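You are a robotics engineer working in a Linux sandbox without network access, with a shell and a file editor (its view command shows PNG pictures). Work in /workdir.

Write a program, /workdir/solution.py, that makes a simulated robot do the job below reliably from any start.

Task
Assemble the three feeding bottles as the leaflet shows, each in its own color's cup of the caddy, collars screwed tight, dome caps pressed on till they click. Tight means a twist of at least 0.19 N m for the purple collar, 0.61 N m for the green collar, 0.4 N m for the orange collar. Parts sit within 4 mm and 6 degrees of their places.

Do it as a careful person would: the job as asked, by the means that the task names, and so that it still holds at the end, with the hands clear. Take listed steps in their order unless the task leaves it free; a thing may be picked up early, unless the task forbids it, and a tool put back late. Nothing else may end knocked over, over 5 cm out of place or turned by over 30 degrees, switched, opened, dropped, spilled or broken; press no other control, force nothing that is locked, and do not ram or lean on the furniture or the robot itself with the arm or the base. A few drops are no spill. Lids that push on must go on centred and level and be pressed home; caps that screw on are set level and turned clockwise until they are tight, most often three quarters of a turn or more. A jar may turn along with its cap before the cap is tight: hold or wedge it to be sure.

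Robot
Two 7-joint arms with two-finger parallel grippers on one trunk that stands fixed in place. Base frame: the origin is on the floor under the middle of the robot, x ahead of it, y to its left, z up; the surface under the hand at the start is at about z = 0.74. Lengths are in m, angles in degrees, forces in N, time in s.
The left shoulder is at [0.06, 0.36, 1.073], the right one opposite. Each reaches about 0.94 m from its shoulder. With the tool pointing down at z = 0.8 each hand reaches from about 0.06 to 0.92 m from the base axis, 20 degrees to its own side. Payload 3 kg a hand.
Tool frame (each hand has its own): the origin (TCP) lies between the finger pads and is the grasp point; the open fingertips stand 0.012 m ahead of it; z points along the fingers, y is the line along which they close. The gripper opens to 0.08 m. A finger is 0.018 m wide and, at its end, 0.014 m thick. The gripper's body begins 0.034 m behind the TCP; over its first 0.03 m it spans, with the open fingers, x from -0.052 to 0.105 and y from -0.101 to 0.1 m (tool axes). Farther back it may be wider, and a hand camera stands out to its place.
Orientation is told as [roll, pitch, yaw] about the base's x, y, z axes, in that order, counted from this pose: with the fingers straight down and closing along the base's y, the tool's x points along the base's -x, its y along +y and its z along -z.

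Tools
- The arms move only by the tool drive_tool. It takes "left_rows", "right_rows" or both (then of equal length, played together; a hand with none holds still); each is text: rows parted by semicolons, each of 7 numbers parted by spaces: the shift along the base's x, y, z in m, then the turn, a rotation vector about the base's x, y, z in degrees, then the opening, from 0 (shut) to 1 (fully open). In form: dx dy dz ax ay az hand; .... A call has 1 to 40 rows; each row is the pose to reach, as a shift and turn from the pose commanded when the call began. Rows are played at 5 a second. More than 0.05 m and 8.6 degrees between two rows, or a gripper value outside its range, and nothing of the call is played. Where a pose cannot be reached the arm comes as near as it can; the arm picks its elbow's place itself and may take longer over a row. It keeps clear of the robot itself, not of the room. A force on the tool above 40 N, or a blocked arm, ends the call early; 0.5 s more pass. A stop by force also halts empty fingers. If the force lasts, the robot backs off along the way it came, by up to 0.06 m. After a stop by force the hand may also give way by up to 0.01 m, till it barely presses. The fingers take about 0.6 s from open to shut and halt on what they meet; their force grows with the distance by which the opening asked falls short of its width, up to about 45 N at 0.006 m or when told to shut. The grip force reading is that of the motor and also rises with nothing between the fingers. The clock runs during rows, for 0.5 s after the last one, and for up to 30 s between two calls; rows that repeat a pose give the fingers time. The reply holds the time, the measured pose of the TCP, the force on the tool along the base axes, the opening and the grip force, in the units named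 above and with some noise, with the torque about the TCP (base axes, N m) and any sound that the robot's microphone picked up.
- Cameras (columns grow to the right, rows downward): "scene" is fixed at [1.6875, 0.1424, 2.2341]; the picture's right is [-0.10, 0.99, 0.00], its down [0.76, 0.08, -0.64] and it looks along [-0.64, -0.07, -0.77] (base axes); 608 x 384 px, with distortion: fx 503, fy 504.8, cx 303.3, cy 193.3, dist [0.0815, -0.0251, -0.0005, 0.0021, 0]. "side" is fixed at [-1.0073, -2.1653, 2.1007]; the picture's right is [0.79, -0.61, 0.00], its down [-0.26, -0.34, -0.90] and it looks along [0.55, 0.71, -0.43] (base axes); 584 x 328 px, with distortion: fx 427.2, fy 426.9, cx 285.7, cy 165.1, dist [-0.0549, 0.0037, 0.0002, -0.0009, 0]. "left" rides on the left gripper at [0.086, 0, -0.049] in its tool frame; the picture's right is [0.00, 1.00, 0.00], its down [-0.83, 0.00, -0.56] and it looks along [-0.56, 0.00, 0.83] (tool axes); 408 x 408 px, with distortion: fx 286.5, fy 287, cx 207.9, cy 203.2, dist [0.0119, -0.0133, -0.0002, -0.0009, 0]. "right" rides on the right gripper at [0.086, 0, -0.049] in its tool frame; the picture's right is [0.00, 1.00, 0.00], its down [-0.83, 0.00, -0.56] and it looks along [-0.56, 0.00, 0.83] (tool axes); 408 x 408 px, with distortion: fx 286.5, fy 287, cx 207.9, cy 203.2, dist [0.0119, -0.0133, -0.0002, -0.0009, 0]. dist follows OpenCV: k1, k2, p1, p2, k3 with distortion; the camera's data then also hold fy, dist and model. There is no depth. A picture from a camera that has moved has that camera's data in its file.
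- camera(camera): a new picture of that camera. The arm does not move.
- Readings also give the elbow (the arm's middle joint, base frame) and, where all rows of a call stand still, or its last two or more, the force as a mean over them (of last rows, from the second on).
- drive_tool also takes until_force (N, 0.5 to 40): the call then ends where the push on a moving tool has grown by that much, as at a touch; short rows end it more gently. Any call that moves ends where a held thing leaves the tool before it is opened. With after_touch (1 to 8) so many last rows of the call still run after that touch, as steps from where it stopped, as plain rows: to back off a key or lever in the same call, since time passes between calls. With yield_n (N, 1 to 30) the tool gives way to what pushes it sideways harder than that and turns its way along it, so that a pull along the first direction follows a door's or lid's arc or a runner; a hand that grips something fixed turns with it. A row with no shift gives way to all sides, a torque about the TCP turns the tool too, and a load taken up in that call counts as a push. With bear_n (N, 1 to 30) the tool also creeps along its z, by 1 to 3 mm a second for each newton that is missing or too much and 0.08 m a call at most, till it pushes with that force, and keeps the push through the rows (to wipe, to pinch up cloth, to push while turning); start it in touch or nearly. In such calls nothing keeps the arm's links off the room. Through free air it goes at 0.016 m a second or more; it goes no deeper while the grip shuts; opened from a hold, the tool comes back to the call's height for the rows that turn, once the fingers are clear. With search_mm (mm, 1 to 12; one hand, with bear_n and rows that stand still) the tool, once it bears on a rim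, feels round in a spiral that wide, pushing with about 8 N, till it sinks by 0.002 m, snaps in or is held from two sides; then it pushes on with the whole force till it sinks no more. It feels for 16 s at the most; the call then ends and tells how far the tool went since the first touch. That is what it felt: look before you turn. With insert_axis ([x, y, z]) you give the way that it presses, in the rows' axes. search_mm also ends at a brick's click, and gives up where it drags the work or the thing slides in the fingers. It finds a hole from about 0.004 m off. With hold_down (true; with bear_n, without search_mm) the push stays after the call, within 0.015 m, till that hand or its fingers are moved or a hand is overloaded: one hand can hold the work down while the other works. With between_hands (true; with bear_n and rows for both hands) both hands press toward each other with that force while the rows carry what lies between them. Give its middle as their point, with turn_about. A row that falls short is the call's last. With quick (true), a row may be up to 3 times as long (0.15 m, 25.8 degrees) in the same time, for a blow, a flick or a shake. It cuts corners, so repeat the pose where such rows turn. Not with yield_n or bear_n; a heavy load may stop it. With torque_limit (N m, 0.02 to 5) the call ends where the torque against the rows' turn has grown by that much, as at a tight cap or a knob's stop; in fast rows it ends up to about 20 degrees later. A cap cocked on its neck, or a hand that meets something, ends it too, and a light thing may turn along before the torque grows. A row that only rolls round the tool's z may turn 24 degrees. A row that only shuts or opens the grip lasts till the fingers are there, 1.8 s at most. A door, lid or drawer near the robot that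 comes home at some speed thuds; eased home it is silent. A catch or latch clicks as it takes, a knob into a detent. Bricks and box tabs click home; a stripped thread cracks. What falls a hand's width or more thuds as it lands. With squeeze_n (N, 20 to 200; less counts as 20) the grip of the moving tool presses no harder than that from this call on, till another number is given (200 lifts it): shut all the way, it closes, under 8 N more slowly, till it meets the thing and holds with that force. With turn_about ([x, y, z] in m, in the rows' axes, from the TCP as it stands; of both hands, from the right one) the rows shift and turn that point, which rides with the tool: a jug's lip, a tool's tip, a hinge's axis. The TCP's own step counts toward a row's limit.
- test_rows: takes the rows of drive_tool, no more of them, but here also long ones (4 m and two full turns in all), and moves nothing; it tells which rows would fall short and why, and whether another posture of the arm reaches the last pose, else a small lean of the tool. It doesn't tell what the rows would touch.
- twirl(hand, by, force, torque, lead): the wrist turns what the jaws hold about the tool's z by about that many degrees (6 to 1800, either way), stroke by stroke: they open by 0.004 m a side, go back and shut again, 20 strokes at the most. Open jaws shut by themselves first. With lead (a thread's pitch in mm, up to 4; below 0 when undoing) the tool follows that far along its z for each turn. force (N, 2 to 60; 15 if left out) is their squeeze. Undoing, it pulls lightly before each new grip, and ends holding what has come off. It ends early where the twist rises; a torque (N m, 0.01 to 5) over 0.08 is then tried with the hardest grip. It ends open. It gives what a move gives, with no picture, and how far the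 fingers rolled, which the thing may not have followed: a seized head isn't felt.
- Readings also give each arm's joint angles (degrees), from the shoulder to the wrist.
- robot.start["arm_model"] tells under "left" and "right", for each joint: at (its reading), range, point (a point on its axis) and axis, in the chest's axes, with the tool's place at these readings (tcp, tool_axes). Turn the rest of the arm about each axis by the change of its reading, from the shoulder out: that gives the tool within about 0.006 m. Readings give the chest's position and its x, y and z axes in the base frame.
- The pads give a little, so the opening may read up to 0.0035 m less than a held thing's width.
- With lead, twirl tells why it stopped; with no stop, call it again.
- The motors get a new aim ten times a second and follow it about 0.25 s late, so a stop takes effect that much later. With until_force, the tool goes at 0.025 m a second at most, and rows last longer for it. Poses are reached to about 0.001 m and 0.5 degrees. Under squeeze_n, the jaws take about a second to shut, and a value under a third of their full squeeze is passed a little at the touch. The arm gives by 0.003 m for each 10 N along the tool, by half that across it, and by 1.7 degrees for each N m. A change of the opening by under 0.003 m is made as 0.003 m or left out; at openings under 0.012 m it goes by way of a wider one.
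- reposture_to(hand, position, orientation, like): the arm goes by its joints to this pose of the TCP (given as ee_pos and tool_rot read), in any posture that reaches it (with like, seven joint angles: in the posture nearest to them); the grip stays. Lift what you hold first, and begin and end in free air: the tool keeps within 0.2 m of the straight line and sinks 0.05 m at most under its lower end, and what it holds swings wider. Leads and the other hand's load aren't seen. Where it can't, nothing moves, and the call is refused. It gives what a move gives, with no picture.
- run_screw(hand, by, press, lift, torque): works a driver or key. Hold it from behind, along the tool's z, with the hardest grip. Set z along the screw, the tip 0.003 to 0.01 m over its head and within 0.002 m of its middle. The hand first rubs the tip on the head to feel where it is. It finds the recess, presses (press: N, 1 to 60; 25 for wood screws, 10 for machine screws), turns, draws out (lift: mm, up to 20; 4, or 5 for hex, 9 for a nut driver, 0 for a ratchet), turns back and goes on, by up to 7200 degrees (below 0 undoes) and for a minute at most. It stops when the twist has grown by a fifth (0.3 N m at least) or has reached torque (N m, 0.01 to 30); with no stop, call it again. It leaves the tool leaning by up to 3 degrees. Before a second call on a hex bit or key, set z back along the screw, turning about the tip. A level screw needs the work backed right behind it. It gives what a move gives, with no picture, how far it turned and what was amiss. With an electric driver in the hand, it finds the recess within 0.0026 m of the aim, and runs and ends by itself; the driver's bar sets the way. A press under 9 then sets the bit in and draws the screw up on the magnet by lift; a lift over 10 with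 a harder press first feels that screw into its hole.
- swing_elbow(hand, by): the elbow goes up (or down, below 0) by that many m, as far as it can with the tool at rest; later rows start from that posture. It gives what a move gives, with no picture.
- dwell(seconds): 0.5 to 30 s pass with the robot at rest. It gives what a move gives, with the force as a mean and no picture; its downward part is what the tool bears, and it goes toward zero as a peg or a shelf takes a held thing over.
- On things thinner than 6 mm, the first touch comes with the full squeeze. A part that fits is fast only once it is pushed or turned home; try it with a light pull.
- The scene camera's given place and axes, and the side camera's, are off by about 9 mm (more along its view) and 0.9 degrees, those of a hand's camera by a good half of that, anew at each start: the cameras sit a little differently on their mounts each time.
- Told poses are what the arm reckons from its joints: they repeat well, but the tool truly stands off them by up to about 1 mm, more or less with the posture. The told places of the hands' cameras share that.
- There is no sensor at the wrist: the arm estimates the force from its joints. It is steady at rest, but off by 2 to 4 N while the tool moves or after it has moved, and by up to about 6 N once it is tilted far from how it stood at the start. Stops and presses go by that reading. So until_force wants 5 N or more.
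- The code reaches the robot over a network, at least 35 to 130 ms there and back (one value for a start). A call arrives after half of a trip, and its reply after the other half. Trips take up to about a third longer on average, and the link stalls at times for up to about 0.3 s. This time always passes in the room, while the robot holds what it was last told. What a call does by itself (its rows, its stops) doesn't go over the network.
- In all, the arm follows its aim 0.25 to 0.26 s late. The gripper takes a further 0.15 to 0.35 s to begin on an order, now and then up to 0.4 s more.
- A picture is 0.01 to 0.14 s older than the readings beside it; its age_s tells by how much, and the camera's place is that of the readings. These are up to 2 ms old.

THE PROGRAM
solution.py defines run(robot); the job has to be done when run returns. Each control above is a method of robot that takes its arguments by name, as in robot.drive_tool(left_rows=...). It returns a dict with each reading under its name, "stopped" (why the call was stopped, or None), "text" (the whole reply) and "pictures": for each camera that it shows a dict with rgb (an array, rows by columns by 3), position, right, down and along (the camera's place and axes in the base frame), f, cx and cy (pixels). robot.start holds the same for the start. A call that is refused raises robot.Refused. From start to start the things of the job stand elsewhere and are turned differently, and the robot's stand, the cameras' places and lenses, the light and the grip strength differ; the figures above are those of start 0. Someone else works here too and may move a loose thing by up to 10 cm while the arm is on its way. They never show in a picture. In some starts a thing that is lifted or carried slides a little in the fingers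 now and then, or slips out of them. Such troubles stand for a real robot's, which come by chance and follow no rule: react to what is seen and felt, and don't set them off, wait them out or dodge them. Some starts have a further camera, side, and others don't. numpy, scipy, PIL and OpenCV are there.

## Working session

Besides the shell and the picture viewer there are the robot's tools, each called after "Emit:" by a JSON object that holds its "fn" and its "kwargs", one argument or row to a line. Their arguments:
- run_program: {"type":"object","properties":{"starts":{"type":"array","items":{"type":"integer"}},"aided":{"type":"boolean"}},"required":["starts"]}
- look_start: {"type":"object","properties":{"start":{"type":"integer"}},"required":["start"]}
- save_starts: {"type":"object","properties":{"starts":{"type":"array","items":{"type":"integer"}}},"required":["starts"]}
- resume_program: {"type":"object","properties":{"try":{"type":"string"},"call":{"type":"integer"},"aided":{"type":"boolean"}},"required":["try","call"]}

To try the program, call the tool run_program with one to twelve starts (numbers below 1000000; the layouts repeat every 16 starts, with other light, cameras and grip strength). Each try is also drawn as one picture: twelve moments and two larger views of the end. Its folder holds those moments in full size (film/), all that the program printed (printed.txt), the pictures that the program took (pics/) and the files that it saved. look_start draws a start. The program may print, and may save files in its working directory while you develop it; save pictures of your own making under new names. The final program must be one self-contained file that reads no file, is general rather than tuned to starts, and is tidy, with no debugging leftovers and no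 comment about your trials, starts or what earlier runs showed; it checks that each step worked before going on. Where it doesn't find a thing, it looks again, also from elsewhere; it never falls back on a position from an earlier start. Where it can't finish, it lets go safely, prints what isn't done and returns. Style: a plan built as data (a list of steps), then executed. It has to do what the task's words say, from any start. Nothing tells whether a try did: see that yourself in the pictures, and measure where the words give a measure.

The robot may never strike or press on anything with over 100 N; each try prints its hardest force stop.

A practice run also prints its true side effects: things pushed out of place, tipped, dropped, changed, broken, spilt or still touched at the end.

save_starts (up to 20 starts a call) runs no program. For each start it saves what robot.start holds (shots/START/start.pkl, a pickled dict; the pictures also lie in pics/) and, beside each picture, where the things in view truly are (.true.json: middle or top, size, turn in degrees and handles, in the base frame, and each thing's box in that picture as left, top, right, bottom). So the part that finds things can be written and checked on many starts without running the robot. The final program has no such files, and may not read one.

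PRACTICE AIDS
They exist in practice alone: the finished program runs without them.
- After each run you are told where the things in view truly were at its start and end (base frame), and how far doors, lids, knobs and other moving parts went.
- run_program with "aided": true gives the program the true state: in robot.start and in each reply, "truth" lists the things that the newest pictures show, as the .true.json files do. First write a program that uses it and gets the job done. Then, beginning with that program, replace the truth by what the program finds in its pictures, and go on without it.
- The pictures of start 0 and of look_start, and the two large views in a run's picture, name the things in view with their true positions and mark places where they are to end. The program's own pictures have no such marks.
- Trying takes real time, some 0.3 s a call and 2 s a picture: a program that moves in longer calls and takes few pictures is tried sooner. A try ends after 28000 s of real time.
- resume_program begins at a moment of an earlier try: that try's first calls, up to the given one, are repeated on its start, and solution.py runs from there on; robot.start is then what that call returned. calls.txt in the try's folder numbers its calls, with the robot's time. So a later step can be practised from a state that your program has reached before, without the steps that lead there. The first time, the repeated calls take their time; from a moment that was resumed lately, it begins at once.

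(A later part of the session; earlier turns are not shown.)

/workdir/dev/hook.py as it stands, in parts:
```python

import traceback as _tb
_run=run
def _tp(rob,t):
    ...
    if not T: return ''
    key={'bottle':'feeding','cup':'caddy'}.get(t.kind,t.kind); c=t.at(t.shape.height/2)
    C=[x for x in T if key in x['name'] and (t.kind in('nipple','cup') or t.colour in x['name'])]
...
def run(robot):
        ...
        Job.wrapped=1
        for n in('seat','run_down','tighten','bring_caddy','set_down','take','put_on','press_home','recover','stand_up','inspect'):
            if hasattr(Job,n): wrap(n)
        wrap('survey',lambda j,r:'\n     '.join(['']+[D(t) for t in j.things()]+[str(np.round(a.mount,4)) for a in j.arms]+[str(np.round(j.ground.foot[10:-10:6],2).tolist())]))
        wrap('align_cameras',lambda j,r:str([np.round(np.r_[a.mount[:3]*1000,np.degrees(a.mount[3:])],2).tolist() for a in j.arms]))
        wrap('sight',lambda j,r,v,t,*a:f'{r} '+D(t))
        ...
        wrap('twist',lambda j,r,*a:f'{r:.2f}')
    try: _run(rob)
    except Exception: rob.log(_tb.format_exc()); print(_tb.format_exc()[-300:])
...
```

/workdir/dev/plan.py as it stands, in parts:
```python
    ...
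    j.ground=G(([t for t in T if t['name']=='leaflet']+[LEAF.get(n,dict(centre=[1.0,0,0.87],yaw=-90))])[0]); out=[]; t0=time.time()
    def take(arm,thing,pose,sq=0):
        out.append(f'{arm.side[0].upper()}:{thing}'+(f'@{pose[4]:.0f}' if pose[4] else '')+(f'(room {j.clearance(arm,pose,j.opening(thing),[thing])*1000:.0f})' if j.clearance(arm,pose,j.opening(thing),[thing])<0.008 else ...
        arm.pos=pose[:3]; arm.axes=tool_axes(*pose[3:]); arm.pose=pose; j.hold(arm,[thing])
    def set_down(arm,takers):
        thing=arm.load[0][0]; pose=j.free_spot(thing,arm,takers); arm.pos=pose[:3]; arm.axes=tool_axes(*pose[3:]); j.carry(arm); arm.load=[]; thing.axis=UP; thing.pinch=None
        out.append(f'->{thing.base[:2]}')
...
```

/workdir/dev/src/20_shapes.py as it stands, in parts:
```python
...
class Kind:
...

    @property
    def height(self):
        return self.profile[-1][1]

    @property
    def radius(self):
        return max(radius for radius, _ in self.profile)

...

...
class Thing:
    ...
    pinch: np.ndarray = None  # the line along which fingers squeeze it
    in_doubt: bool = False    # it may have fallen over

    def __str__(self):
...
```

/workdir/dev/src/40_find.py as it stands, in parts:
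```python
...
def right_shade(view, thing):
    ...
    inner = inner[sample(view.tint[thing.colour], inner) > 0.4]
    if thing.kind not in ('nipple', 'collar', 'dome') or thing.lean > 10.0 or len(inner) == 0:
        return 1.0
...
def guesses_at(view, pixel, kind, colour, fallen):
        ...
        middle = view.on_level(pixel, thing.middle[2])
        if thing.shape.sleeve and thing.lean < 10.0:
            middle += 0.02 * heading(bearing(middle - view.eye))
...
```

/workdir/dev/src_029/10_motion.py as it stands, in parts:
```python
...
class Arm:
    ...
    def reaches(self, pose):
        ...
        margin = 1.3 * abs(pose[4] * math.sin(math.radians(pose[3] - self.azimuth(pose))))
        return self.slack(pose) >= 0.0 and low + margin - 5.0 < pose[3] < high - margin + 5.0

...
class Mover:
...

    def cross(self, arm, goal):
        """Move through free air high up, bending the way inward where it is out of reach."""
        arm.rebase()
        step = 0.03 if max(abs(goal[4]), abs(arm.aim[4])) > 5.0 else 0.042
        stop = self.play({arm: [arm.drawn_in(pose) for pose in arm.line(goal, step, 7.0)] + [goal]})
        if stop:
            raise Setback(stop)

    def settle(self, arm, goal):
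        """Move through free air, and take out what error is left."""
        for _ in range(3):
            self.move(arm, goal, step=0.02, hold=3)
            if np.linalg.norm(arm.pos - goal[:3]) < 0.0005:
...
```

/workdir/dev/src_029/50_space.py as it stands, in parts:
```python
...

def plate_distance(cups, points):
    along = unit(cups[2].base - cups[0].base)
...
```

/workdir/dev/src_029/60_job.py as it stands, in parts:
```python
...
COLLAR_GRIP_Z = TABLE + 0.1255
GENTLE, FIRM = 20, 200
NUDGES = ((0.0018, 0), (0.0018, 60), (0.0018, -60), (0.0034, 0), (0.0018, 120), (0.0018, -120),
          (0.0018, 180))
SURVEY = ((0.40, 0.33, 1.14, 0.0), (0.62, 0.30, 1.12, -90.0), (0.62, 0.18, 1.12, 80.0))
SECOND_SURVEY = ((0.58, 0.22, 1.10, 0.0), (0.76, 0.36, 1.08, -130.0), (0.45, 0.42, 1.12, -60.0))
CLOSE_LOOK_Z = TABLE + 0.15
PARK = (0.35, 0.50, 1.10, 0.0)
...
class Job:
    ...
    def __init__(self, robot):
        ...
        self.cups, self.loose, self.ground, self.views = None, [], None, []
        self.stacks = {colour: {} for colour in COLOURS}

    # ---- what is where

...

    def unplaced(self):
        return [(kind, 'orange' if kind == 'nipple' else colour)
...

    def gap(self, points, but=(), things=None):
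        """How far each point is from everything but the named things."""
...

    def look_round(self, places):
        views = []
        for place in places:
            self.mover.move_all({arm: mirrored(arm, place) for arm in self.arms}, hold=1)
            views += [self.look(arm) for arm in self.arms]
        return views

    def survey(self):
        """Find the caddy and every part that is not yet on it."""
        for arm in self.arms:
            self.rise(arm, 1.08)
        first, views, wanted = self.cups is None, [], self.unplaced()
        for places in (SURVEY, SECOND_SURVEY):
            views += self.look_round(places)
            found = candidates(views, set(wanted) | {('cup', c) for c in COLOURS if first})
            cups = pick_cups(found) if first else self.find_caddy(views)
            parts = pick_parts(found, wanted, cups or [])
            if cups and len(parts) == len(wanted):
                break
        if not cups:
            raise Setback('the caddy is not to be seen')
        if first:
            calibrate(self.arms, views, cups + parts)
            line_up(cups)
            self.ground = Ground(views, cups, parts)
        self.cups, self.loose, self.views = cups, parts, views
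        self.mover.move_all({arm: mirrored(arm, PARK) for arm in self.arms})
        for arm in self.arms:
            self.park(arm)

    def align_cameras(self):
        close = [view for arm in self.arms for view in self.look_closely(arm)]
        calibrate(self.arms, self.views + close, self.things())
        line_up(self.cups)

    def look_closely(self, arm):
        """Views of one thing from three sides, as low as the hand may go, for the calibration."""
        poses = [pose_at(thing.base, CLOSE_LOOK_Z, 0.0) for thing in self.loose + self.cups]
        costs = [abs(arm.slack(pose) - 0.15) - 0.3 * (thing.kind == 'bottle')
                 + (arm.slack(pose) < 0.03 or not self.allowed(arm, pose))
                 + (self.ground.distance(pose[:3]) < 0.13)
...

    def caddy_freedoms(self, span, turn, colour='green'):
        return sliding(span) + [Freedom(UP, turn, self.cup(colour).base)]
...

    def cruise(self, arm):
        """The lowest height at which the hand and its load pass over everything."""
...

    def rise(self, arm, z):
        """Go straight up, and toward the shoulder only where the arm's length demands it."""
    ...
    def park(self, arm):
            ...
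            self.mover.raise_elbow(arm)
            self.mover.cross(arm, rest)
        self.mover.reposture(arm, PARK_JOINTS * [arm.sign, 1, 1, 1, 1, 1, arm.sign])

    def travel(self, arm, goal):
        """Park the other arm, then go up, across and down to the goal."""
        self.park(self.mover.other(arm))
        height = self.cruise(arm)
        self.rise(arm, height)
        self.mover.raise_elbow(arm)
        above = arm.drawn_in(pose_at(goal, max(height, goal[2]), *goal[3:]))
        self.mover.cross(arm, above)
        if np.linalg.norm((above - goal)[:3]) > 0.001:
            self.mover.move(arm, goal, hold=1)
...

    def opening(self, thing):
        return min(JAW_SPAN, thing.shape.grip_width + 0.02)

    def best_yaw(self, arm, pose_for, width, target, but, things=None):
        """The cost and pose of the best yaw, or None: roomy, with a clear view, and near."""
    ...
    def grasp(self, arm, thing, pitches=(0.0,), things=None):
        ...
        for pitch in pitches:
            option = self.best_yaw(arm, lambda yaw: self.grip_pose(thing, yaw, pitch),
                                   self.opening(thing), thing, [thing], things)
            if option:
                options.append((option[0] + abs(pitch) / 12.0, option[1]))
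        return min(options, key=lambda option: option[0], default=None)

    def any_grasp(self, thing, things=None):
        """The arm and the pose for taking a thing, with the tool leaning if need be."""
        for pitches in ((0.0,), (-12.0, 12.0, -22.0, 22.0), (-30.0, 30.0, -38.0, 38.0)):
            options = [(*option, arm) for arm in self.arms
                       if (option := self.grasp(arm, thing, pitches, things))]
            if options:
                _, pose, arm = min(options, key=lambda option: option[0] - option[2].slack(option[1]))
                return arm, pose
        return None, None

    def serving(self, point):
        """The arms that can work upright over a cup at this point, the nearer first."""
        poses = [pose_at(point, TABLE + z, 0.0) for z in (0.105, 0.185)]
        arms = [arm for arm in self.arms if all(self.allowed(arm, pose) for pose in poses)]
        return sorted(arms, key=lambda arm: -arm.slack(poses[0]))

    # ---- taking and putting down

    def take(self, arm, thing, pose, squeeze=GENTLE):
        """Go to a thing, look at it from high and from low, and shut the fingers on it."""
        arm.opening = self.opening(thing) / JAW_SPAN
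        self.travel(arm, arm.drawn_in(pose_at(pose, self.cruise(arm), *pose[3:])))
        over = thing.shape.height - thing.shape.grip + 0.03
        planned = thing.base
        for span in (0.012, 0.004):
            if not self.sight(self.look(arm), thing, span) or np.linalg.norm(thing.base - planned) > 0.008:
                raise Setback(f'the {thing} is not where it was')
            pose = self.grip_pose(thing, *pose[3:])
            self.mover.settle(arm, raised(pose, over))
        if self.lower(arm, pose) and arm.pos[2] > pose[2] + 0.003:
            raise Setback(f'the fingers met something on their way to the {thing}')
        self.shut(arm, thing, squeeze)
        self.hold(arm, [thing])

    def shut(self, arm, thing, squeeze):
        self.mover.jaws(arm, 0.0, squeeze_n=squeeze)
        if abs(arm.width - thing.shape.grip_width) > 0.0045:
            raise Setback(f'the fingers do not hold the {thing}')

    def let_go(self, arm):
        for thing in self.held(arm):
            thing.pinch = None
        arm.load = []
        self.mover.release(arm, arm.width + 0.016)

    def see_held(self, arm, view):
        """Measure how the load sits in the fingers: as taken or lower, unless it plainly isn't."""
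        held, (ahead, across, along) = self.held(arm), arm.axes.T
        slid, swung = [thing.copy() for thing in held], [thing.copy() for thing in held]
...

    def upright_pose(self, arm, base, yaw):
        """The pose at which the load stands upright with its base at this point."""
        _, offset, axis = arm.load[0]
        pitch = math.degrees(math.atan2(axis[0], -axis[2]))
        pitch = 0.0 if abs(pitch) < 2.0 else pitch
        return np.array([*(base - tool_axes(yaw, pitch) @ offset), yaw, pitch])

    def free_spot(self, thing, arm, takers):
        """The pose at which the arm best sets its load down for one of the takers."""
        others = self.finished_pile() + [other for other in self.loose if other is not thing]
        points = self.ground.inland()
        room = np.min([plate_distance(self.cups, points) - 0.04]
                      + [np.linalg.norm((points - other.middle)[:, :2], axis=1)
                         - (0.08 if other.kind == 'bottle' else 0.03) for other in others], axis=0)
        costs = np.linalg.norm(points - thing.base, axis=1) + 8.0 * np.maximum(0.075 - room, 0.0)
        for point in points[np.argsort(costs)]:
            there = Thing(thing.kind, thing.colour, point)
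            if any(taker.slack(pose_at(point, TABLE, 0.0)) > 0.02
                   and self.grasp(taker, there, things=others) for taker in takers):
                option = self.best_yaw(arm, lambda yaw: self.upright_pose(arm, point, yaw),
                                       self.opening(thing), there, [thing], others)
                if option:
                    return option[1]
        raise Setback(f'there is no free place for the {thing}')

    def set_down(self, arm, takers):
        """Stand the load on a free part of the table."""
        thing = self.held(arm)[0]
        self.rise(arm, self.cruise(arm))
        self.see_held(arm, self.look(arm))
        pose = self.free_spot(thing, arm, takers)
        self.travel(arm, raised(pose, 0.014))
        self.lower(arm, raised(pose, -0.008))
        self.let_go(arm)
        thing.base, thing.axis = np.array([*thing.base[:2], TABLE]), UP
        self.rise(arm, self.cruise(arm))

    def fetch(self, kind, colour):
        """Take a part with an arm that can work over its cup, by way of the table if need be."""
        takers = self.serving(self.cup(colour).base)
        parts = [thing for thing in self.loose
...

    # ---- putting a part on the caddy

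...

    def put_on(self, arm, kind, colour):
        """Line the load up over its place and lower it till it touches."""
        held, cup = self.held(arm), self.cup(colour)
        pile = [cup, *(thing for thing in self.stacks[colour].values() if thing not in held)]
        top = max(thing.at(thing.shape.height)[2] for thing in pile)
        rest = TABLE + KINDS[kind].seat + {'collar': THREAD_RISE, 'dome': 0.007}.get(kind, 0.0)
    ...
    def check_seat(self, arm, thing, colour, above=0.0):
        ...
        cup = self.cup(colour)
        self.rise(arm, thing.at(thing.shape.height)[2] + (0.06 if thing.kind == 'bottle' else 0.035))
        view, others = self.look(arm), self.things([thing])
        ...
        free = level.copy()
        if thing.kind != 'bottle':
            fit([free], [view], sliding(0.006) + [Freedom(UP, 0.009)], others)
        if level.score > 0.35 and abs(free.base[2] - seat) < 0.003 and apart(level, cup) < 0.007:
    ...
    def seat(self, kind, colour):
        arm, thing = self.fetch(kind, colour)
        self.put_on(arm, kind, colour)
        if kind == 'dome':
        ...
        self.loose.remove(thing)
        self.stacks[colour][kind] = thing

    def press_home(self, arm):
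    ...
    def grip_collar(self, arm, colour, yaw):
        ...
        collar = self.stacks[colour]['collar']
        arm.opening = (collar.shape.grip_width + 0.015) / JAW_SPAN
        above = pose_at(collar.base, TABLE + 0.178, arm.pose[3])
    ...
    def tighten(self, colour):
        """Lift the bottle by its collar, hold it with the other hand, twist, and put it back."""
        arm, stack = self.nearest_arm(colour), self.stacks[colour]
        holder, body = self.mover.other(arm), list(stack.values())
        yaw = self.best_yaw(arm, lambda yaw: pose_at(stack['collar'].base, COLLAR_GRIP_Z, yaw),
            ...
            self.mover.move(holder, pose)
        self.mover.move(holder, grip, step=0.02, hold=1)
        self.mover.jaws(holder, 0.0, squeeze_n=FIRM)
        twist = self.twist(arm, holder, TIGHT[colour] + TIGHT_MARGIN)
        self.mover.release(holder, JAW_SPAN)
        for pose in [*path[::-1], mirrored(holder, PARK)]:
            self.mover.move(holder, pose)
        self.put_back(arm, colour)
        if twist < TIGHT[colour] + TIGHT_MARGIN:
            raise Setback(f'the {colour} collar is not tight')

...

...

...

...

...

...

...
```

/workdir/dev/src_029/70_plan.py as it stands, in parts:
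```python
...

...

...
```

```bash
cd /workdir/dev; cat > ed.py <<'E'
class F:
    def __init__(f,p): f.p='/workdir/dev/'+p; f.s=open(f.p).read()
    def rep(f,a,b):
        assert f.s.count(a)==1,(f.s.count(a),a); f.s=f.s.replace(a,b)
    def between(f,a,b,new):
        assert f.s.count(a)==1,(f.s.count(a),a)
        i=f.s.index(a); j=f.s.index(b,i); f.s=f.s[:i]+new+f.s[j:]
    def save(f): open(f.p,'w').write(f.s)
E
python - <<'E'
from ed import F
f=F('src/20_shapes.py')
f.rep("""    in_doubt: bool = False    # it may have fallen over
""","")
f.rep("""    @property
    def bounds(self):""","""    @property
    def fallen(self):
        return self.lean > 12.0

    @property
    def bounds(self):""")
f.save()
f=F('src/40_find.py')
f.rep("or thing.lean > 10.0 or","or thing.fallen or"); f.rep("if thing.shape.sleeve and thing.lean < 10.0:","if thing.shape.sleeve and not thing.fallen:")
f.save()
f=F('src/10_motion.py')
f.rep("""        return self.slack(pose) >= 0.0 and low + margin - 5.0 < pose[3] < high - margin + 5.0""",
"""        return 0.0 <= self.slack(pose) < 0.48 and low + margin - 5.0 < pose[3] < high - margin + 5.0""")
f.save()
f=F('src/50_space.py')
f.rep("""def plate_distance(""","""def hand_depth(pitch):
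    \"\"\"How far the hand reaches below the TCP.\"\"\"
    return -np.min(np.vstack([FINGER, PALM]) @ tool_axes(0.0, pitch)[2])


def as_carried(load, pitch):
    \"\"\"A held thing as it stands to the TCP at this pitch and no yaw.\"\"\"
    (thing, offset, axis), axes = load, tool_axes(0.0, pitch)
    return Thing(thing.kind, thing.colour, axes @ offset, axes @ axis)


def upright_pitch(load):
    pitch = math.degrees(math.atan2(load[2][0], -load[2][2]))
    return 0.0 if abs(pitch) < 2.0 else pitch


def best_release(load):
    \"\"\"The lean left, the pitch and the TCP's height for putting a load down most upright.\"\"\"
    options = []
    for pitch in (np.clip(upright_pitch(load), -65.0, 65.0), *np.arange(-65.0, 66.0, 2.5)):
        thing = as_carried(load, pitch)
        height = -thing.bounds[0]
        fall = max(0.0, hand_depth(pitch) + 0.002 - height) if abs(pitch) > 20.0 else 0.0
        if fall < 0.005:
            topples = thing.shape.sleeve and thing.lean > 6.0
            cost = 90.0 + abs(thing.lean - 90.0) if topples else thing.lean
            options.append((cost + 700.0 * fall, pitch, height + fall))
    return min(options)


def plate_distance(""")
f.save()

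f=F('src/60_job.py')
f.rep("""SECOND_SURVEY = ((0.58, 0.22, 1.10, 0.0), (0.76, 0.36, 1.08, -130.0), (0.45, 0.42, 1.12, -60.0))
""","""SECOND_SURVEY = ((0.42, 0.26, 1.12, 75.0), (0.58, 0.22, 1.10, 0.0), (0.76, 0.36, 1.08, -130.0),
                 (0.42, 0.40, 1.12, -90.0))
""")
f.rep("""        self.stacks = {colour: {} for colour in COLOURS}
""","""        self.stacks = {colour: {} for colour in COLOURS}
        self.missing = [seated(kind, colour, UP).sort for kind in PARTS for colour in COLOURS]
""")
f.between("    def unplaced(self):","    def gap(self","""    def lose(self, thing):
        self.loose.remove(thing)
        self.missing.append(thing.sort)

""")
f.between("    def look_round(self, places):","    def caddy_freedoms",'''    def look_round(self, places):
        """Views of the whole table from both hands, which end parked."""
        views = []
        for arm in self.arms:
            self.rise(arm, 1.08)
        for place in places:
            self.mover.move_all({arm: mirrored(arm, place) for arm in self.arms}, hold=1)
            views += [self.look(arm) for arm in self.arms]
        self.mover.move_all({arm: mirrored(arm, PARK) for arm in self.arms})
        for arm in self.arms:
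            self.park(arm)
        return views

    def look_about(self, arm, point, z):
        """Views of what is at a point, from three sides."""
        pose, views = arm.drawn_in(pose_at(point, z, 0.0)), []
        while self.ground.distance(pose[:3]) < 0.115:
            pose[0] -= 0.01
        yaws = arm.azimuth(pose) + arm.sign * np.array([-25.0, -130.0, 80.0])
        self.travel(arm, pose_at(pose, z, yaws[0]))
        for yaw in yaws:
            self.mover.spin(arm, yaw, hold=3)
            views.append(self.look(arm))
        return views

    def survey(self):
        """Find the caddy, the parts and the free table."""
        views = []
        for places in (SURVEY, SECOND_SURVEY):
            views += self.look_round(places)
            found = candidates(views, self.missing + [('cup', colour) for colour in COLOURS])
            cups = pick_cups(found)
            parts, missing = pick_parts(found, self.missing, cups or [], GOOD_FIT)
            if cups and not missing:
                break
        if not cups:
            raise Setback('the caddy is not to be seen')
        calibrate(self.arms, views, cups + parts)
        line_up(cups)
        self.cups, self.loose, self.missing, self.views = cups, parts, missing, views
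        self.ground = Ground(views, cups, parts)

    def align_cameras(self):
        """Calibrate both cameras with views from as low as the hands may go."""
        views = list(self.views)
        for arm in self.arms:
            def cost(thing):
                pose = pose_at(thing.base, CLOSE_LOOK_Z, 0.0)
                return (abs(arm.slack(pose) - 0.15) - 0.3 * (thing.kind == 'bottle')
                        + (arm.slack(pose) < 0.03 or not self.allowed(arm, pose))
                        + (self.ground.distance(pose[:3]) < 0.13))

            views += self.look_about(arm, min(self.things(), key=cost).base, CLOSE_LOOK_Z)
        calibrate(self.arms, views, self.things())
        line_up(self.cups)

    def take_stock(self):
        """Look for everything anew, and closely at each part that is not where it was."""
        views = []
        for places in (SURVEY, SECOND_SURVEY):
            views += self.look_round(places)
            caddy = self.find_caddy(views)
            for thing in list(self.loose):
                seen = confirm(thing.copy(), views, 0.01, self.things([thing]))
                if seen.score < GOOD_FIT + 0.1 or apart(seen, thing) > 0.006:
                    self.lose(thing)
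            found = candidates(views, self.missing, True, self.things())
            parts, missing = pick_parts(found, self.missing, self.loose, GOOD_FIT)
            if caddy and not missing:
                break
        self.loose, self.missing = self.loose + parts, missing
        for thing in parts:
            if not self.examine(thing):
                self.lose(thing)
        if not caddy:
            raise Setback('the caddy is not to be seen')

    def examine(self, thing):
        """Find out from close by how a thing lies. False if it isn't there."""
        def ease(arm):
            pose = arm.drawn_in(pose_at(thing.middle, self.cruise(arm), arm.azimuth(thing.middle)))
            return arm.slack(pose_at(thing.middle, pose[2], 0.0)) + self.allowed(arm, pose)

        arm = max(self.arms, key=ease)
        views = self.look_about(arm, thing.middle, self.cruise(arm))
        seen = how_it_lies(thing, views, self.things([thing]))
        if seen.score >= GOOD_FIT:
            thing.take_place_of(seen)
        return seen.score >= GOOD_FIT

''')
f.between("    def cruise(self, arm):","    def rise(self",'''    def cruise(self, arm, pitch=0.0):
        """The lowest height at which hand and load pass over everything, on to this pitch."""
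        tops = [thing.bounds[1] for thing in self.things(self.held(arm))]
        hang = max(max(0.02, hand_depth(turn), *(-as_carried(load, turn).bounds[0] for load in arm.load))
                   for turn in np.linspace(arm.pose[4], pitch, 5))
        return max(tops + [TABLE + 0.106]) + hang + 0.022

''')
f.rep("""            self.mover.cross(arm, rest)""","""            self.cross(arm, rest)""")
f.rep("""        height = self.cruise(arm)
""","""        height = self.cruise(arm, goal[4])
""")
f.rep("""        self.mover.cross(arm, above)
""","""        self.cross(arm, above)
""")
f.rep('''    def travel(self, arm, goal):''','''    def cross(self, arm, goal):
        """Go straight to a goal high up, or round the leaflet if that is in the way."""
        arm.rebase()
        if any(self.clearance(arm, pose, JAW_SPAN, things=[]) < 0.0
               for pose in arm.line(goal, 0.02, 10.0)):
            corner = max(arm.aim, goal, key=lambda pose: pose[0]).copy()
            ys = np.linspace(arm.aim[1], goal[1], 30)
            corner[0] = min(corner[0], np.min(np.interp(ys, self.ground.ys, self.ground.foot)) - 0.04)
            self.mover.cross(arm, corner)
        self.mover.cross(arm, goal)

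    def travel(self, arm, goal):''')
f.between("    def opening(self, thing):","    def best_yaw",'''    def width(self, thing, pose):
        """The width of the thing between the fingers at this pose."""
        if abs(thing.axis @ tool_axes(*pose[3:])[:, 1]) > 0.8:
            return thing.shape.height
        return thing.shape.width_at(thing.split(pose[:3])[1])

    def opening(self, thing, pose):
        return min(JAW_SPAN, self.width(thing, pose) + 0.016)

''')
f.rep("""            option = self.best_yaw(arm, lambda yaw: self.grip_pose(thing, yaw, pitch),
                                   self.opening(thing), thing, [thing], things)
""","""            option = self.best_yaw(arm, lambda yaw: self.grip_pose(thing, yaw, pitch),
                                   thing.shape.width_at(thing.shape.grip) + 0.016,
                                   thing, [thing], things)
""")
f.between("    def any_grasp(self","    def serving(self",'''    def any_grasp(self, thing, things=None):
        """The arm and the pose for taking a thing, with the tool leaning if need be, or None."""
        if thing.fallen:
            return self.turning_grasp(thing, things)
        for pitches in ((0.0,), (-12.0, 12.0, -22.0, 22.0), (-28.0, 30.0, 38.0, 46.0)):
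            options = [(option[0] - arm.slack(option[1]), arm, option[1]) for arm in self.arms
                       if (option := self.grasp(arm, thing, pitches, things))]
            if options:
                return min(options, key=lambda option: option[0])[1:]
        return None

    def turning_grasp(self, thing, things):
        """The arm and the pose from which a fallen thing can be put down most upright."""
        shape, options = thing.shape, []
        if thing.lean > 160.0:
            grips = [(0.012, skew) for skew in range(0, 180, 15)]
        else:
            heights = (shape.grip, 0.05, 0.012) if shape.sleeve else (shape.grip,)
            grips = list(itertools.product(heights, (0, -15, 15, -30, 30)))
            grips += [] if shape.sleeve else [(shape.middle, 90)]
        for (height, skew), side, pitch in itertools.product(grips, (0, 180), TURNING_PITCHES):
            point = thing.at(height)
            lift = max(0.0, TABLE + hand_depth(pitch) + 0.003 - point[2])
            pose = pose_at(point, point[2] + lift, bearing(thing.axis) + side + skew, pitch)
            axes = tool_axes(*pose[3:])
            if lift > 0.007 or np.min(thing.distance(pose[:3] + PALM @ axes.T)) < 0.003:
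                continue
            left, last_pitch, _ = best_release((thing, (thing.base - pose[:3]) @ axes, thing.axis @ axes))
            cost = left + 500.0 * lift + (pitch ** 2 + last_pitch ** 2) / 500.0
            cost += abs(skew) / 2 * (thing.lean <= 160.0)
            for arm in self.arms:
                pose = pose_at(pose, pose[2], nearest_turn(pose[3], np.mean(arm.yaws(point))), pitch)
                if self.allowed(arm, pose):
                    room = self.clearance(arm, pose, self.opening(thing, pose), [thing], things)
                    if room > 0.002:
                        options.append((cost + 15.0 * max(0.0, 1 - room / 0.01)
                                        + abs(pose[3] - np.mean(arm.yaws(point))) / 20.0, arm, pose))
        return min(options, key=lambda option: option[0])[1:] if options else None

''')
f.rep("""GENTLE, FIRM = 20, 200
""","""GENTLE, FIRM = 20, 200
TURNING_PITCHES = (-30.0, -25.0, -15.0, 0.0, 15.0, 30.0, 40.0, 45.0, 50.0, 55.0)
""")
f.between("    def take(self, arm, thing, pose","    def let_go(self",'''    def take(self, arm, thing, pose, squeeze=GENTLE):
        """Go to a thing, look at it from high and from low, and shut the fingers on it."""
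        if arm.load:
            raise Setback(f'the {arm.side} hand is not free')
        arm.opening = self.opening(thing, pose) / JAW_SPAN
        planned, plan, over = thing.base, pose, thing.bounds[1] + 0.03 - pose[2]
        self.travel(arm, arm.drawn_in(pose_at(pose, self.cruise(arm, pose[4]), *pose[3:])))
        for span in (0.012, 0.006):
            seen = self.sight(self.look(arm), thing, span)
            if np.linalg.norm(thing.base - planned) > 0.008 or not (seen or span > 0.01):
                raise Setback(f'the {thing} is not where it was')
            pose = plan + [*(thing.base - planned), 0.0, 0.0]
            self.mover.settle(arm, raised(pose, over))
        if self.lower(arm, pose) and arm.pos[2] > pose[2] + 0.003:
            raise Setback(f'the fingers met something on their way to the {thing}')
        self.shut(arm, thing, squeeze)
        skew = thing.axis @ arm.axes[:, 1]
        if thing.fallen and abs(skew) < 0.8:
            height = thing.split(arm.pos)[1]
            point, thing.axis = thing.at(height), unit(thing.axis - skew * arm.axes[:, 1])
            thing.base = point - height * thing.axis
        self.hold(arm, [thing])

    def shut(self, arm, thing, squeeze):
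        width = self.width(thing, arm.pose) * (1.0 - thing.shape.give)
        self.mover.jaws(arm, 0.0, squeeze_n=squeeze)
        if abs(arm.width - width) > (0.016 if thing.fallen else 0.0045):
            raise Setback(f'the fingers do not hold the {thing}')

''')
f.between("    def upright_pose(self","    # ---- putting a part on the caddy",'''    def upright_pose(self, arm, base, yaw):
        """The pose at which the load stands upright with its base at this point."""
        pitch = upright_pitch(arm.load[0])
        return np.array([*(base - tool_axes(yaw, pitch) @ arm.load[0][1]), yaw, pitch])

    def free_spot(self, arm, takers):
        """The pose at which the arm best sets its load down for one of the takers."""
        thing, (_, pitch, height) = arm.load[0][0], best_release(arm.load[0])
        middle = as_carried(arm.load[0], pitch).middle
        others = self.finished_pile() + [other for other in self.loose if other is not thing]
        points = self.ground.inland()
        room = np.min([plate_distance(self.cups, points) - 0.04]
                      + [np.linalg.norm((points - other.middle)[:, :2], axis=1)
                         - (0.08 if other.shape.sleeve else 0.03) for other in others], axis=0)
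        wanted = 0.12 if thing.fallen else 0.075
        costs = np.linalg.norm(points - thing.middle, axis=1) + 8.0 * np.maximum(wanted - room, 0.0)
        for point in points[np.argsort(costs)]:
            there = Thing(thing.kind, thing.colour, point)

            def pose_for(yaw):
                shift = Rotation.from_euler('z', yaw, degrees=True).apply(middle)
                return pose_at(point - shift, TABLE + height, yaw, pitch)

            if any(taker.slack(pose_at(point, TABLE, 0.0)) > (0.15 if thing.fallen else 0.02)
                   and self.grasp(taker, there, things=others) for taker in takers):
                option = self.best_yaw(arm, pose_for, arm.width + 0.016, there, [thing], others)
                if option:
                    return option[1]
        raise Setback(f'there is no free place for the {thing}')

    def set_down(self, arm, takers):
        """Put the load on a free part of the table, as upright as the hand allows."""
        thing = self.held(arm)[0]
        self.rise(arm, self.cruise(arm))
        self.see_held(arm, self.look(arm))
        pose = self.free_spot(arm, takers)
        self.travel(arm, raised(pose, 0.014))
        spare = pose[2] - TABLE - hand_depth(pose[4]) - 0.001
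        self.lower(arm, raised(pose, -np.clip(spare, 0.0, 0.008)))
        self.let_go(arm)
        if thing.lean < 45.0:
            thing.base, thing.axis = np.array([*thing.base[:2], TABLE]), UP
        self.rise(arm, self.cruise(arm))

    def shift(self, thing, takers):
        """Move a thing to a free place, or else a neighbour that keeps the hand from it."""
        neighbours = sorted((other for other in self.loose if apart(other, thing) < 0.15),
                            key=lambda other: apart(other, thing))
        for other in neighbours:
            grasp = self.any_grasp(other)
            if grasp:
                fallen = other.fallen
                self.take(grasp[0], other, grasp[1])
                self.set_down(grasp[0], takers if other is thing else self.arms)
                if fallen and not self.examine(other):
                    raise Setback(f'the {other} has rolled away')
                return
            if other is thing and not self.any_grasp(thing, self.on_caddy()):
                break
        raise Setback(f'the {thing} cannot be reached')

    def fetch(self, kind, colour):
        """Take a part with an arm that can work over its cup, by way of the table if need be."""
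        takers = self.serving(self.cup(colour).base)
        parts = [thing for thing in self.loose if thing.sort == seated(kind, colour, UP).sort]
        if not takers or not parts:
            raise Setback(f'the {colour} cup is out of reach' if parts else f'no {kind} is in sight')
        for _ in range(7):
            options = [(option[0] + 3.0 * apart(thing, self.cup(colour)) - arm.slack(option[1]),
                        option[1], arm, thing)
                       for arm, thing in itertools.product(takers, parts)
                       if not thing.fallen and (option := self.grasp(arm, thing))]
            if options:
                _, pose, arm, thing = min(options, key=lambda option: option[0])
                self.take(arm, thing, pose)
                return arm, thing
            self.shift(next((thing for thing in parts if self.any_grasp(thing)), parts[0]), takers)
        raise Setback(f'the {parts[0]} cannot be taken upright')

''')
f.rep("""    def put_on(self, arm, kind, colour):
        \"\"\"Line the load up over its place and lower it till it touches.\"\"\"
        held, cup = self.held(arm), self.cup(colour)
""","""    def put_on(self, arm, colour):
        \"\"\"Line the load up over its place and lower it till it touches.\"\"\"
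        held, cup = self.held(arm), self.cup(colour)
        kind = 'bottle' if held[0].shape.sleeve else held[0].kind
""")
f.rep("        top = max(thing.at(thing.shape.height)[2] for thing in pile)","        top = max(thing.bounds[1] for thing in pile)")
f.rep("self.put_on(arm, kind, colour)","self.put_on(arm, colour)")
f.rep("self.put_on(arm, 'bottle', colour)","self.put_on(arm, colour)")
f.rep("self.rise(arm, thing.at(thing.shape.height)[2] + (0.06 if thing.kind == 'bottle' else 0.035))","self.rise(arm, thing.bounds[1] + (0.06 if thing.shape.sleeve else 0.035))")
f.rep("        if thing.kind != 'bottle':\n            fit([free]","        if not thing.shape.sleeve:\n            fit([free]")
f.rep("""        self.stacks[colour][kind] = thing
""","""        self.stacks[colour].update({kind: thing} if kind in PARTS else
                                   {part: seated(part, colour, thing.base) for part in PARTS[:3]})
""")
f.rep("arm.opening = (collar.shape.grip_width + 0.015) / JAW_SPAN","arm.opening = (2 * collar.shape.radius + 0.014) / JAW_SPAN")
f.rep("""        arm, stack = self.nearest_arm(colour), self.stacks[colour]
        holder, body""","""        if not self.stacks[colour]:
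            self.seat('assembly', colour)
        arm, stack = self.nearest_arm(colour), self.stacks[colour]
        holder, body""")
f.between("        self.mover.move(holder, grip, step=0.02, hold=1)","        self.put_back(arm, colour)","""        try:
            self.mover.move(holder, grip, step=0.02, hold=1)
            self.shut(holder, bottle, FIRM)
            twist = self.twist(arm, holder, TIGHT[colour] + TIGHT_MARGIN)
        finally:
            self.mover.release(holder, JAW_SPAN)
            for pose in [*path[::-1], mirrored(holder, PARK)]:
                self.mover.move(holder, pose)
""")
f.between("    def finished_pile(self):","    # ---- the caddy",'''    def finished_pile(self):
        """The caddy as it will stand in the end."""
        return self.cups + [seated(kind, cup.colour, cup.base) for cup in self.cups for kind in PARTS]

    def make_room(self):
        """Move aside the small parts that the hand could not take beside the assembled bottles."""
        small = [thing for thing in self.loose if not thing.shape.sleeve]
        for thing in small:
            later = self.finished_pile() + [other for other in small if other is not thing]
            if not self.any_grasp(thing, later) and self.any_grasp(thing):
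                self.shift(thing, self.arms)

    def free_hand(self, arm):
        """Put down what the arm still holds, or open the fingers, and lift the hand clear."""
        held = self.held(arm)
        if held:
            self.mover.jaws(arm, 0.0)
        if held and arm.width > 0.012 and len(held) > 1:
            self.put_back(arm, held[0].colour)
        elif held and arm.width > 0.012:
            self.set_down(arm, self.arms)
        elif held or arm.opening == 0.0:
            self.let_go(arm)
            if len(held) > 1:
                self.stacks[held[0].colour].clear()
                self.missing.append(('assembly', held[0].colour))
        if len(held) == 1:
            self.lose(held[0])
        arm.opening = max(arm.opening, 0.6)
        self.park(arm)

    def recover(self):
        """After a setback: empty both hands and look for everything anew."""
        for arm in sorted(self.arms, key=lambda arm: len(arm.load)):
            self.free_hand(arm)
        self.take_stock()

''')
f.between("    def bring_caddy(self):","        arm.load = []\n        shift =",'''    def bring_caddy(self):
        """Slide the caddy nearer, by as little as will do, if a cup is out of reach."""
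        if all(self.serving(cup.base) for cup in self.cups):
            return
        middle, options = self.cups[1].base, []
        along = bearing(self.cups[2].base - self.cups[0].base)
        for far, way, turn in itertools.product(
                (0.02, 0.035, 0.045, 0.07, 0.10, 0.14), range(120, 241, 10), range(-24, 25, 4)):
            row = [Thing('cup', cup.colour, middle + far * heading(way)
                         + (k - 1) * CUP_PITCH * heading(along + turn))
                   for k, cup in enumerate(self.cups)]
            slack = min(max(arm.slack(pose_at(cup.base, TABLE + 0.185, 0.0)) for arm in self.arms)
                        for cup in row)
            if slack > 0.004:
                blocking = [thing for thing in self.loose
                            if plate_distance(row, thing.base) < thing.shape.radius + 0.006]
                cost = (far > 0.05) + 0.1 * len(blocking) + far + abs(turn) / 500 - 6.0 * min(slack, 0.015)
                options.append((cost, row, turn, blocking))
        if not options:
            raise Setback('the caddy cannot be brought within reach')
        _, row, turn, blocking = min(options, key=lambda option: option[0])
        for thing in blocking:
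            self.shift(thing, self.arms)
        for k in (1, 0, 2):
            arm, pose = self.any_grasp(self.cups[k]) or (None, None)
            if arm and arm.reaches(pose + [*(row[k].base - self.cups[k].base), turn, 0.0]):
                break
        else:
            raise Setback('the caddy cannot be reached')
        self.take(arm, self.cups[k], pose, FIRM)
''')
f.save()
f=F('src/70_plan.py'); f.rep("ATTEMPTS = 4","ATTEMPTS = 6"); f.save()

f=F('hook.py')
f.rep("'press_home','recover','stand_up','inspect'","'press_home','recover','shift','shove'")
f.rep("key={'bottle':'feeding',","key={'bottle':'feeding','assembly':'feeding',")
f.rep("c=t.at(t.shape.height/2)","c=t.at(0.053 if t.shape.sleeve else t.shape.height/2)")
f.rep("        wrap('align_cameras'","""        wrap('take_stock',lambda j,r:f'{len(j.loose)} loose, missing {j.missing} cup '+D(j.cups[1]))
        wrap('examine',lambda j,r,t:f'{r} '+D(t))
        wrap('align_cameras'""")
f.rep("    try: _run(rob)","""    if CHAOS:
        rng=np.random.default_rng(int(abs(robot.start['left_ee_pos'][0])*1e4)+CHAOS_SEED); cross=getattr(Mover,'cross0',Mover.cross); Mover.cross0=cross; left=[CHAOS_MAX]
        def slip(self,arm,goal):
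            if arm.load and left[0] and rng.random()<CHAOS.get('assembly' if len(arm.load)>1 else arm.load[0][0].kind,0) and not arm.load[0][0].fallen:
                left[0]-=1; arm.rebase(); line=[arm.drawn_in(p) for p in arm.line(goal,0.03,7.)]; k=int(rng.random()**1.5*len(line)); line=(line+[goal]*3)[:k+3]
                if k>36: return cross(self,arm,goal)
                rows=arm.rows(line).split(';'); w=(arm.width+0.006)/0.08
                rows=[r if i<k else ' '.join(r.split()[:6]+[str(w)]) for i,r in enumerate(rows)]
                arm.read(self.robot.drive_tool(**{arm.side+'_rows':';'.join(rows)}),line[-1][3]); arm.rebase()
                rob.log('** dropped',*[str(l[0]) for l in arm.load],k,'of',len(line)); raise Setback(f'test drop of {arm.load[0][0]} {len(arm.load)}')
            cross(self,arm,goal)
        Mover.cross=slip
    try: _run(rob)""")
f.rep("import traceback as _tb\n","import traceback as _tb\n")
f.save()
E
cat > mk.sh <<'E'
#!/bin/sh
# mk.sh [final | "CHAOS dict" max seed]
cd /workdir/dev
if [ "$1" = final ]; then cat src/*.py > ../solution.py; else cat src/*.py rec.py hook.py > ../solution.py; printf "CHAOS=${1:-None}\nCHAOS_MAX=${2:-0}\nCHAOS_SEED=${3:-0}\n" >> ../solution.py; fi
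python -c "import ast;ast.parse(open('/workdir/solution.py').read())" && wc -l ../solution.py
python -m pyflakes ../solution.py 2>/dev/null | head
E
sed -i 's/def take(arm,thing,pose,sq=0):/def take(arm,thing,pose,sq=0):/; s/j.opening(thing)/j.opening(thing,pose)/g; s/j.free_spot(thing,arm,takers)/j.free_spot(arm,takers)/' plan.py
python plan.py "range(16)" 2>&1 | tail -32 | cut -c1-250
```

```text
{2: ([1.022, 0.013, 0.873], -92.0), 13: ([0.927, -0.052, 0.873], -87.0), 8: ([0.979, -0.06, 0.873], -91.0), 9: ([0.975, -0.019, 0.873], -90.0), 11: ([0.967, -0.131, 0.873], -90.0), 14: ([0.948, 0.052, 0.873], -94.0), 15: ([0.917, -0.05, 0.873], -90.0
0 12 ['lr', 'rl', 'r']
     L:orange bottle ->[0.42 0.2 ] R:orange bottle R:purple collar@-12 ->[ 0.82 -0.26] R:purple collar 4s
1 12 ['l', 'lr', 'rl']
      4s
2 12 ['', '', '']
3 12 ['rl', 'r', 'r']
     L:orange bottle@-12 ->[0.68 0.08] R:orange bottle 3s
4 12 ['lr', 'lr', 'l']
     R:nipple ->[ 0.54 -0.24] L:nipple R:orange collar ->[ 0.54 -0.24] L:orange collar 3s
5 12 ['rl', 'r', 'r']
     L:orange bottle ->[0.64 0.14] R:orange bottle 3s
6 12 ['l', 'rl', 'rl']
     R:purple collar ->[0.74 0.02] L:purple collar 3s
7 12 ['rl', 'r', 'r']
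     R:green bottle@12 ->[ 0.38 -0.26] R:green bottle L:orange bottle ->[0.54 0.  ] R:orange bottle 3s
8 12 ['r', 'rl', 'rl']
     L:nipple@-12 ->[0.8 0.2] L:nipple L:purple dome ->[0.56 0.22] R:purple dome 3s
9 12 ['l', 'rl', 'r']
     R:purple collar ->[ 0.5  -0.24] L:purple collar R:orange collar@-22 ->[ 0.82 -0.32] R:orange collar 3s
10 12 ['l', 'rl', 'r']
     L:orange bottle ->[0.58 0.2 ] R:orange bottle R:green dome@-12 ->[ 0.82 -0.3 ] R:green dome 3s
11 12 ['rl', 'rl', 'r']
     R:green dome@-12 ->[ 0.8  -0.48] R:green dome 3s
12 12 ['rl', 'rl', 'rl']
     R:green dome@12 ->[ 0.36 -0.34] R:green dome 3s
13 12 ['rl', 'rl', 'r']
     ROOM R:nipple ->[ 0.82 -0.34] L:orange bottle ->[0.62 0.16] R:orange bottle 4s
14 12 ['lr', 'lr', 'lr']
     !! the green collar cannot be reached 2s
15 12 ['lr', 'rl', 'r']
     L:purple bottle@-12 ->[0.82 0.26] L:purple bottle L:orange bottle ->[0.4 0.2] R:orange bottle L:orange dome ->[0.54 0.24] R:orange dome 4s
```

```bash
cd /workdir/dev; sed -i 's/self.slack(pose) < 0.48 and/self.slack(pose) < 0.505 and/' src/10_motion.py; cat > d3.py <<'E'
from off import *
r=[r for r in RUNS if r.endswith('start14') or r.endswith('start158')][0]; print(r)
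arms,V=load(r); truecal(arms,V)
print([t for t in V[0].truth if t['name']=='leaflet' or t['name']=='green collar'] or [t for v in V for t in v.truth if t['name']=='leaflet'][:1])
T=truths(V[0].truth); cups=[t for t in T if t.kind=='cup']; parts=[t for t in T if t.kind!='cup']
class R: Refused=Exception; start=pickle.load(open('/workdir/shots/14/start.pkl','rb'))
j=Job(R); j.cups=cups; j.loose=parts; j.ground=Ground(V[:6],cups,parts)
print(np.c_[j.ground.ys,j.ground.foot][98:116].T)
t=[x for x in parts if str(x)=='green collar'][0]; a=j.arms[0]
for p in (-30,-26,-22,30,38,46,52):
    print(p,[(y,int(a.slack(j.grip_pose(t,y,p))*1000),int(j.clearance(a,j.grip_pose(t,y,p),0.07,[t],[])*1000)) for y in (range(-70,11,10) if p<0 else range(-200,-119,10))])
tile([v.raw[...,::-1] for v in V[:6] if v.arm.side=='left'],3,1.3,True,'../v/a.png')
E
python d3.py
```

```text
/workdir/runs/016_start158
[{'name': 'green collar', 'centre': [0.93, 0.331, 0.752], 'size': [0.054, 0.054, 0.024], 'yaw': -47.0, 'tilt': 0, 'foot_top_z': [0.74, 0.764]}]
[[0.18 0.19 0.2  0.21 0.22 0.23 0.24 0.25 0.26 0.27 0.28 0.29 0.3  0.31 0.32 0.33 0.34 0.35]
 [0.87 0.87 0.87 0.87 0.87 0.87 0.87 0.87 0.87 1.1  1.1  1.1  1.1  1.1  1.1  1.1  1.1  1.1 ]]
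-30 [(-70, -51, 6), (-60, -37, 6), (-50, -25, 6), (-40, -15, 6), (-30, -8, -1), (-20, -3, -12), (-10, -1, -25), (0, 0, -37), (10, -2, -53)]
-26 [(-70, -53, 14), (-60, -41, 14), (-50, -30, 14), (-40, -21, 14), (-30, -15, -4), (-20, -10, -16), (-10, -8, -28), (0, -7, -40), (10, -8, -56)]
-22 [(-70, -55, 15), (-60, -45, 15), (-50, -36, 15), (-40, -28, 11), (-30, -22, -7), (-20, -18, -19), (-10, -16, -31), (0, -15, -44), (10, -16, -60)]
30 [(-200, -3, -12), (-190, -1, -25), (-180, 0, -37), (-170, -2, -53), (-160, -5, -68), (-150, -11, -82), (-140, -19, -94), (-130, -29, -98), (-120, -42, -105)]
38 [(-200, 6, -6), (-190, 8, -18), (-180, 8, -31), (-170, 7, -46), (-160, 4, -62), (-150, -1, -76), (-140, -10, -89), (-130, -22, -96), (-120, -37, -105)]
46 [(-200, 11, -1), (-190, 12, -12), (-180, 12, -24), (-170, 12, -40), (-160, 10, -56), (-150, 5, -71), (-140, -3, -84), (-130, -17, -95), (-120, -34, -106)]
52 [(-200, 13, 5), (-190, 12, -8), (-180, 12, -20), (-170, 12, -36), (-160, 12, -52), (-150, 8, -67), (-140, 0, -81), (-130, -14, -93), (-120, -33, -108)]
```

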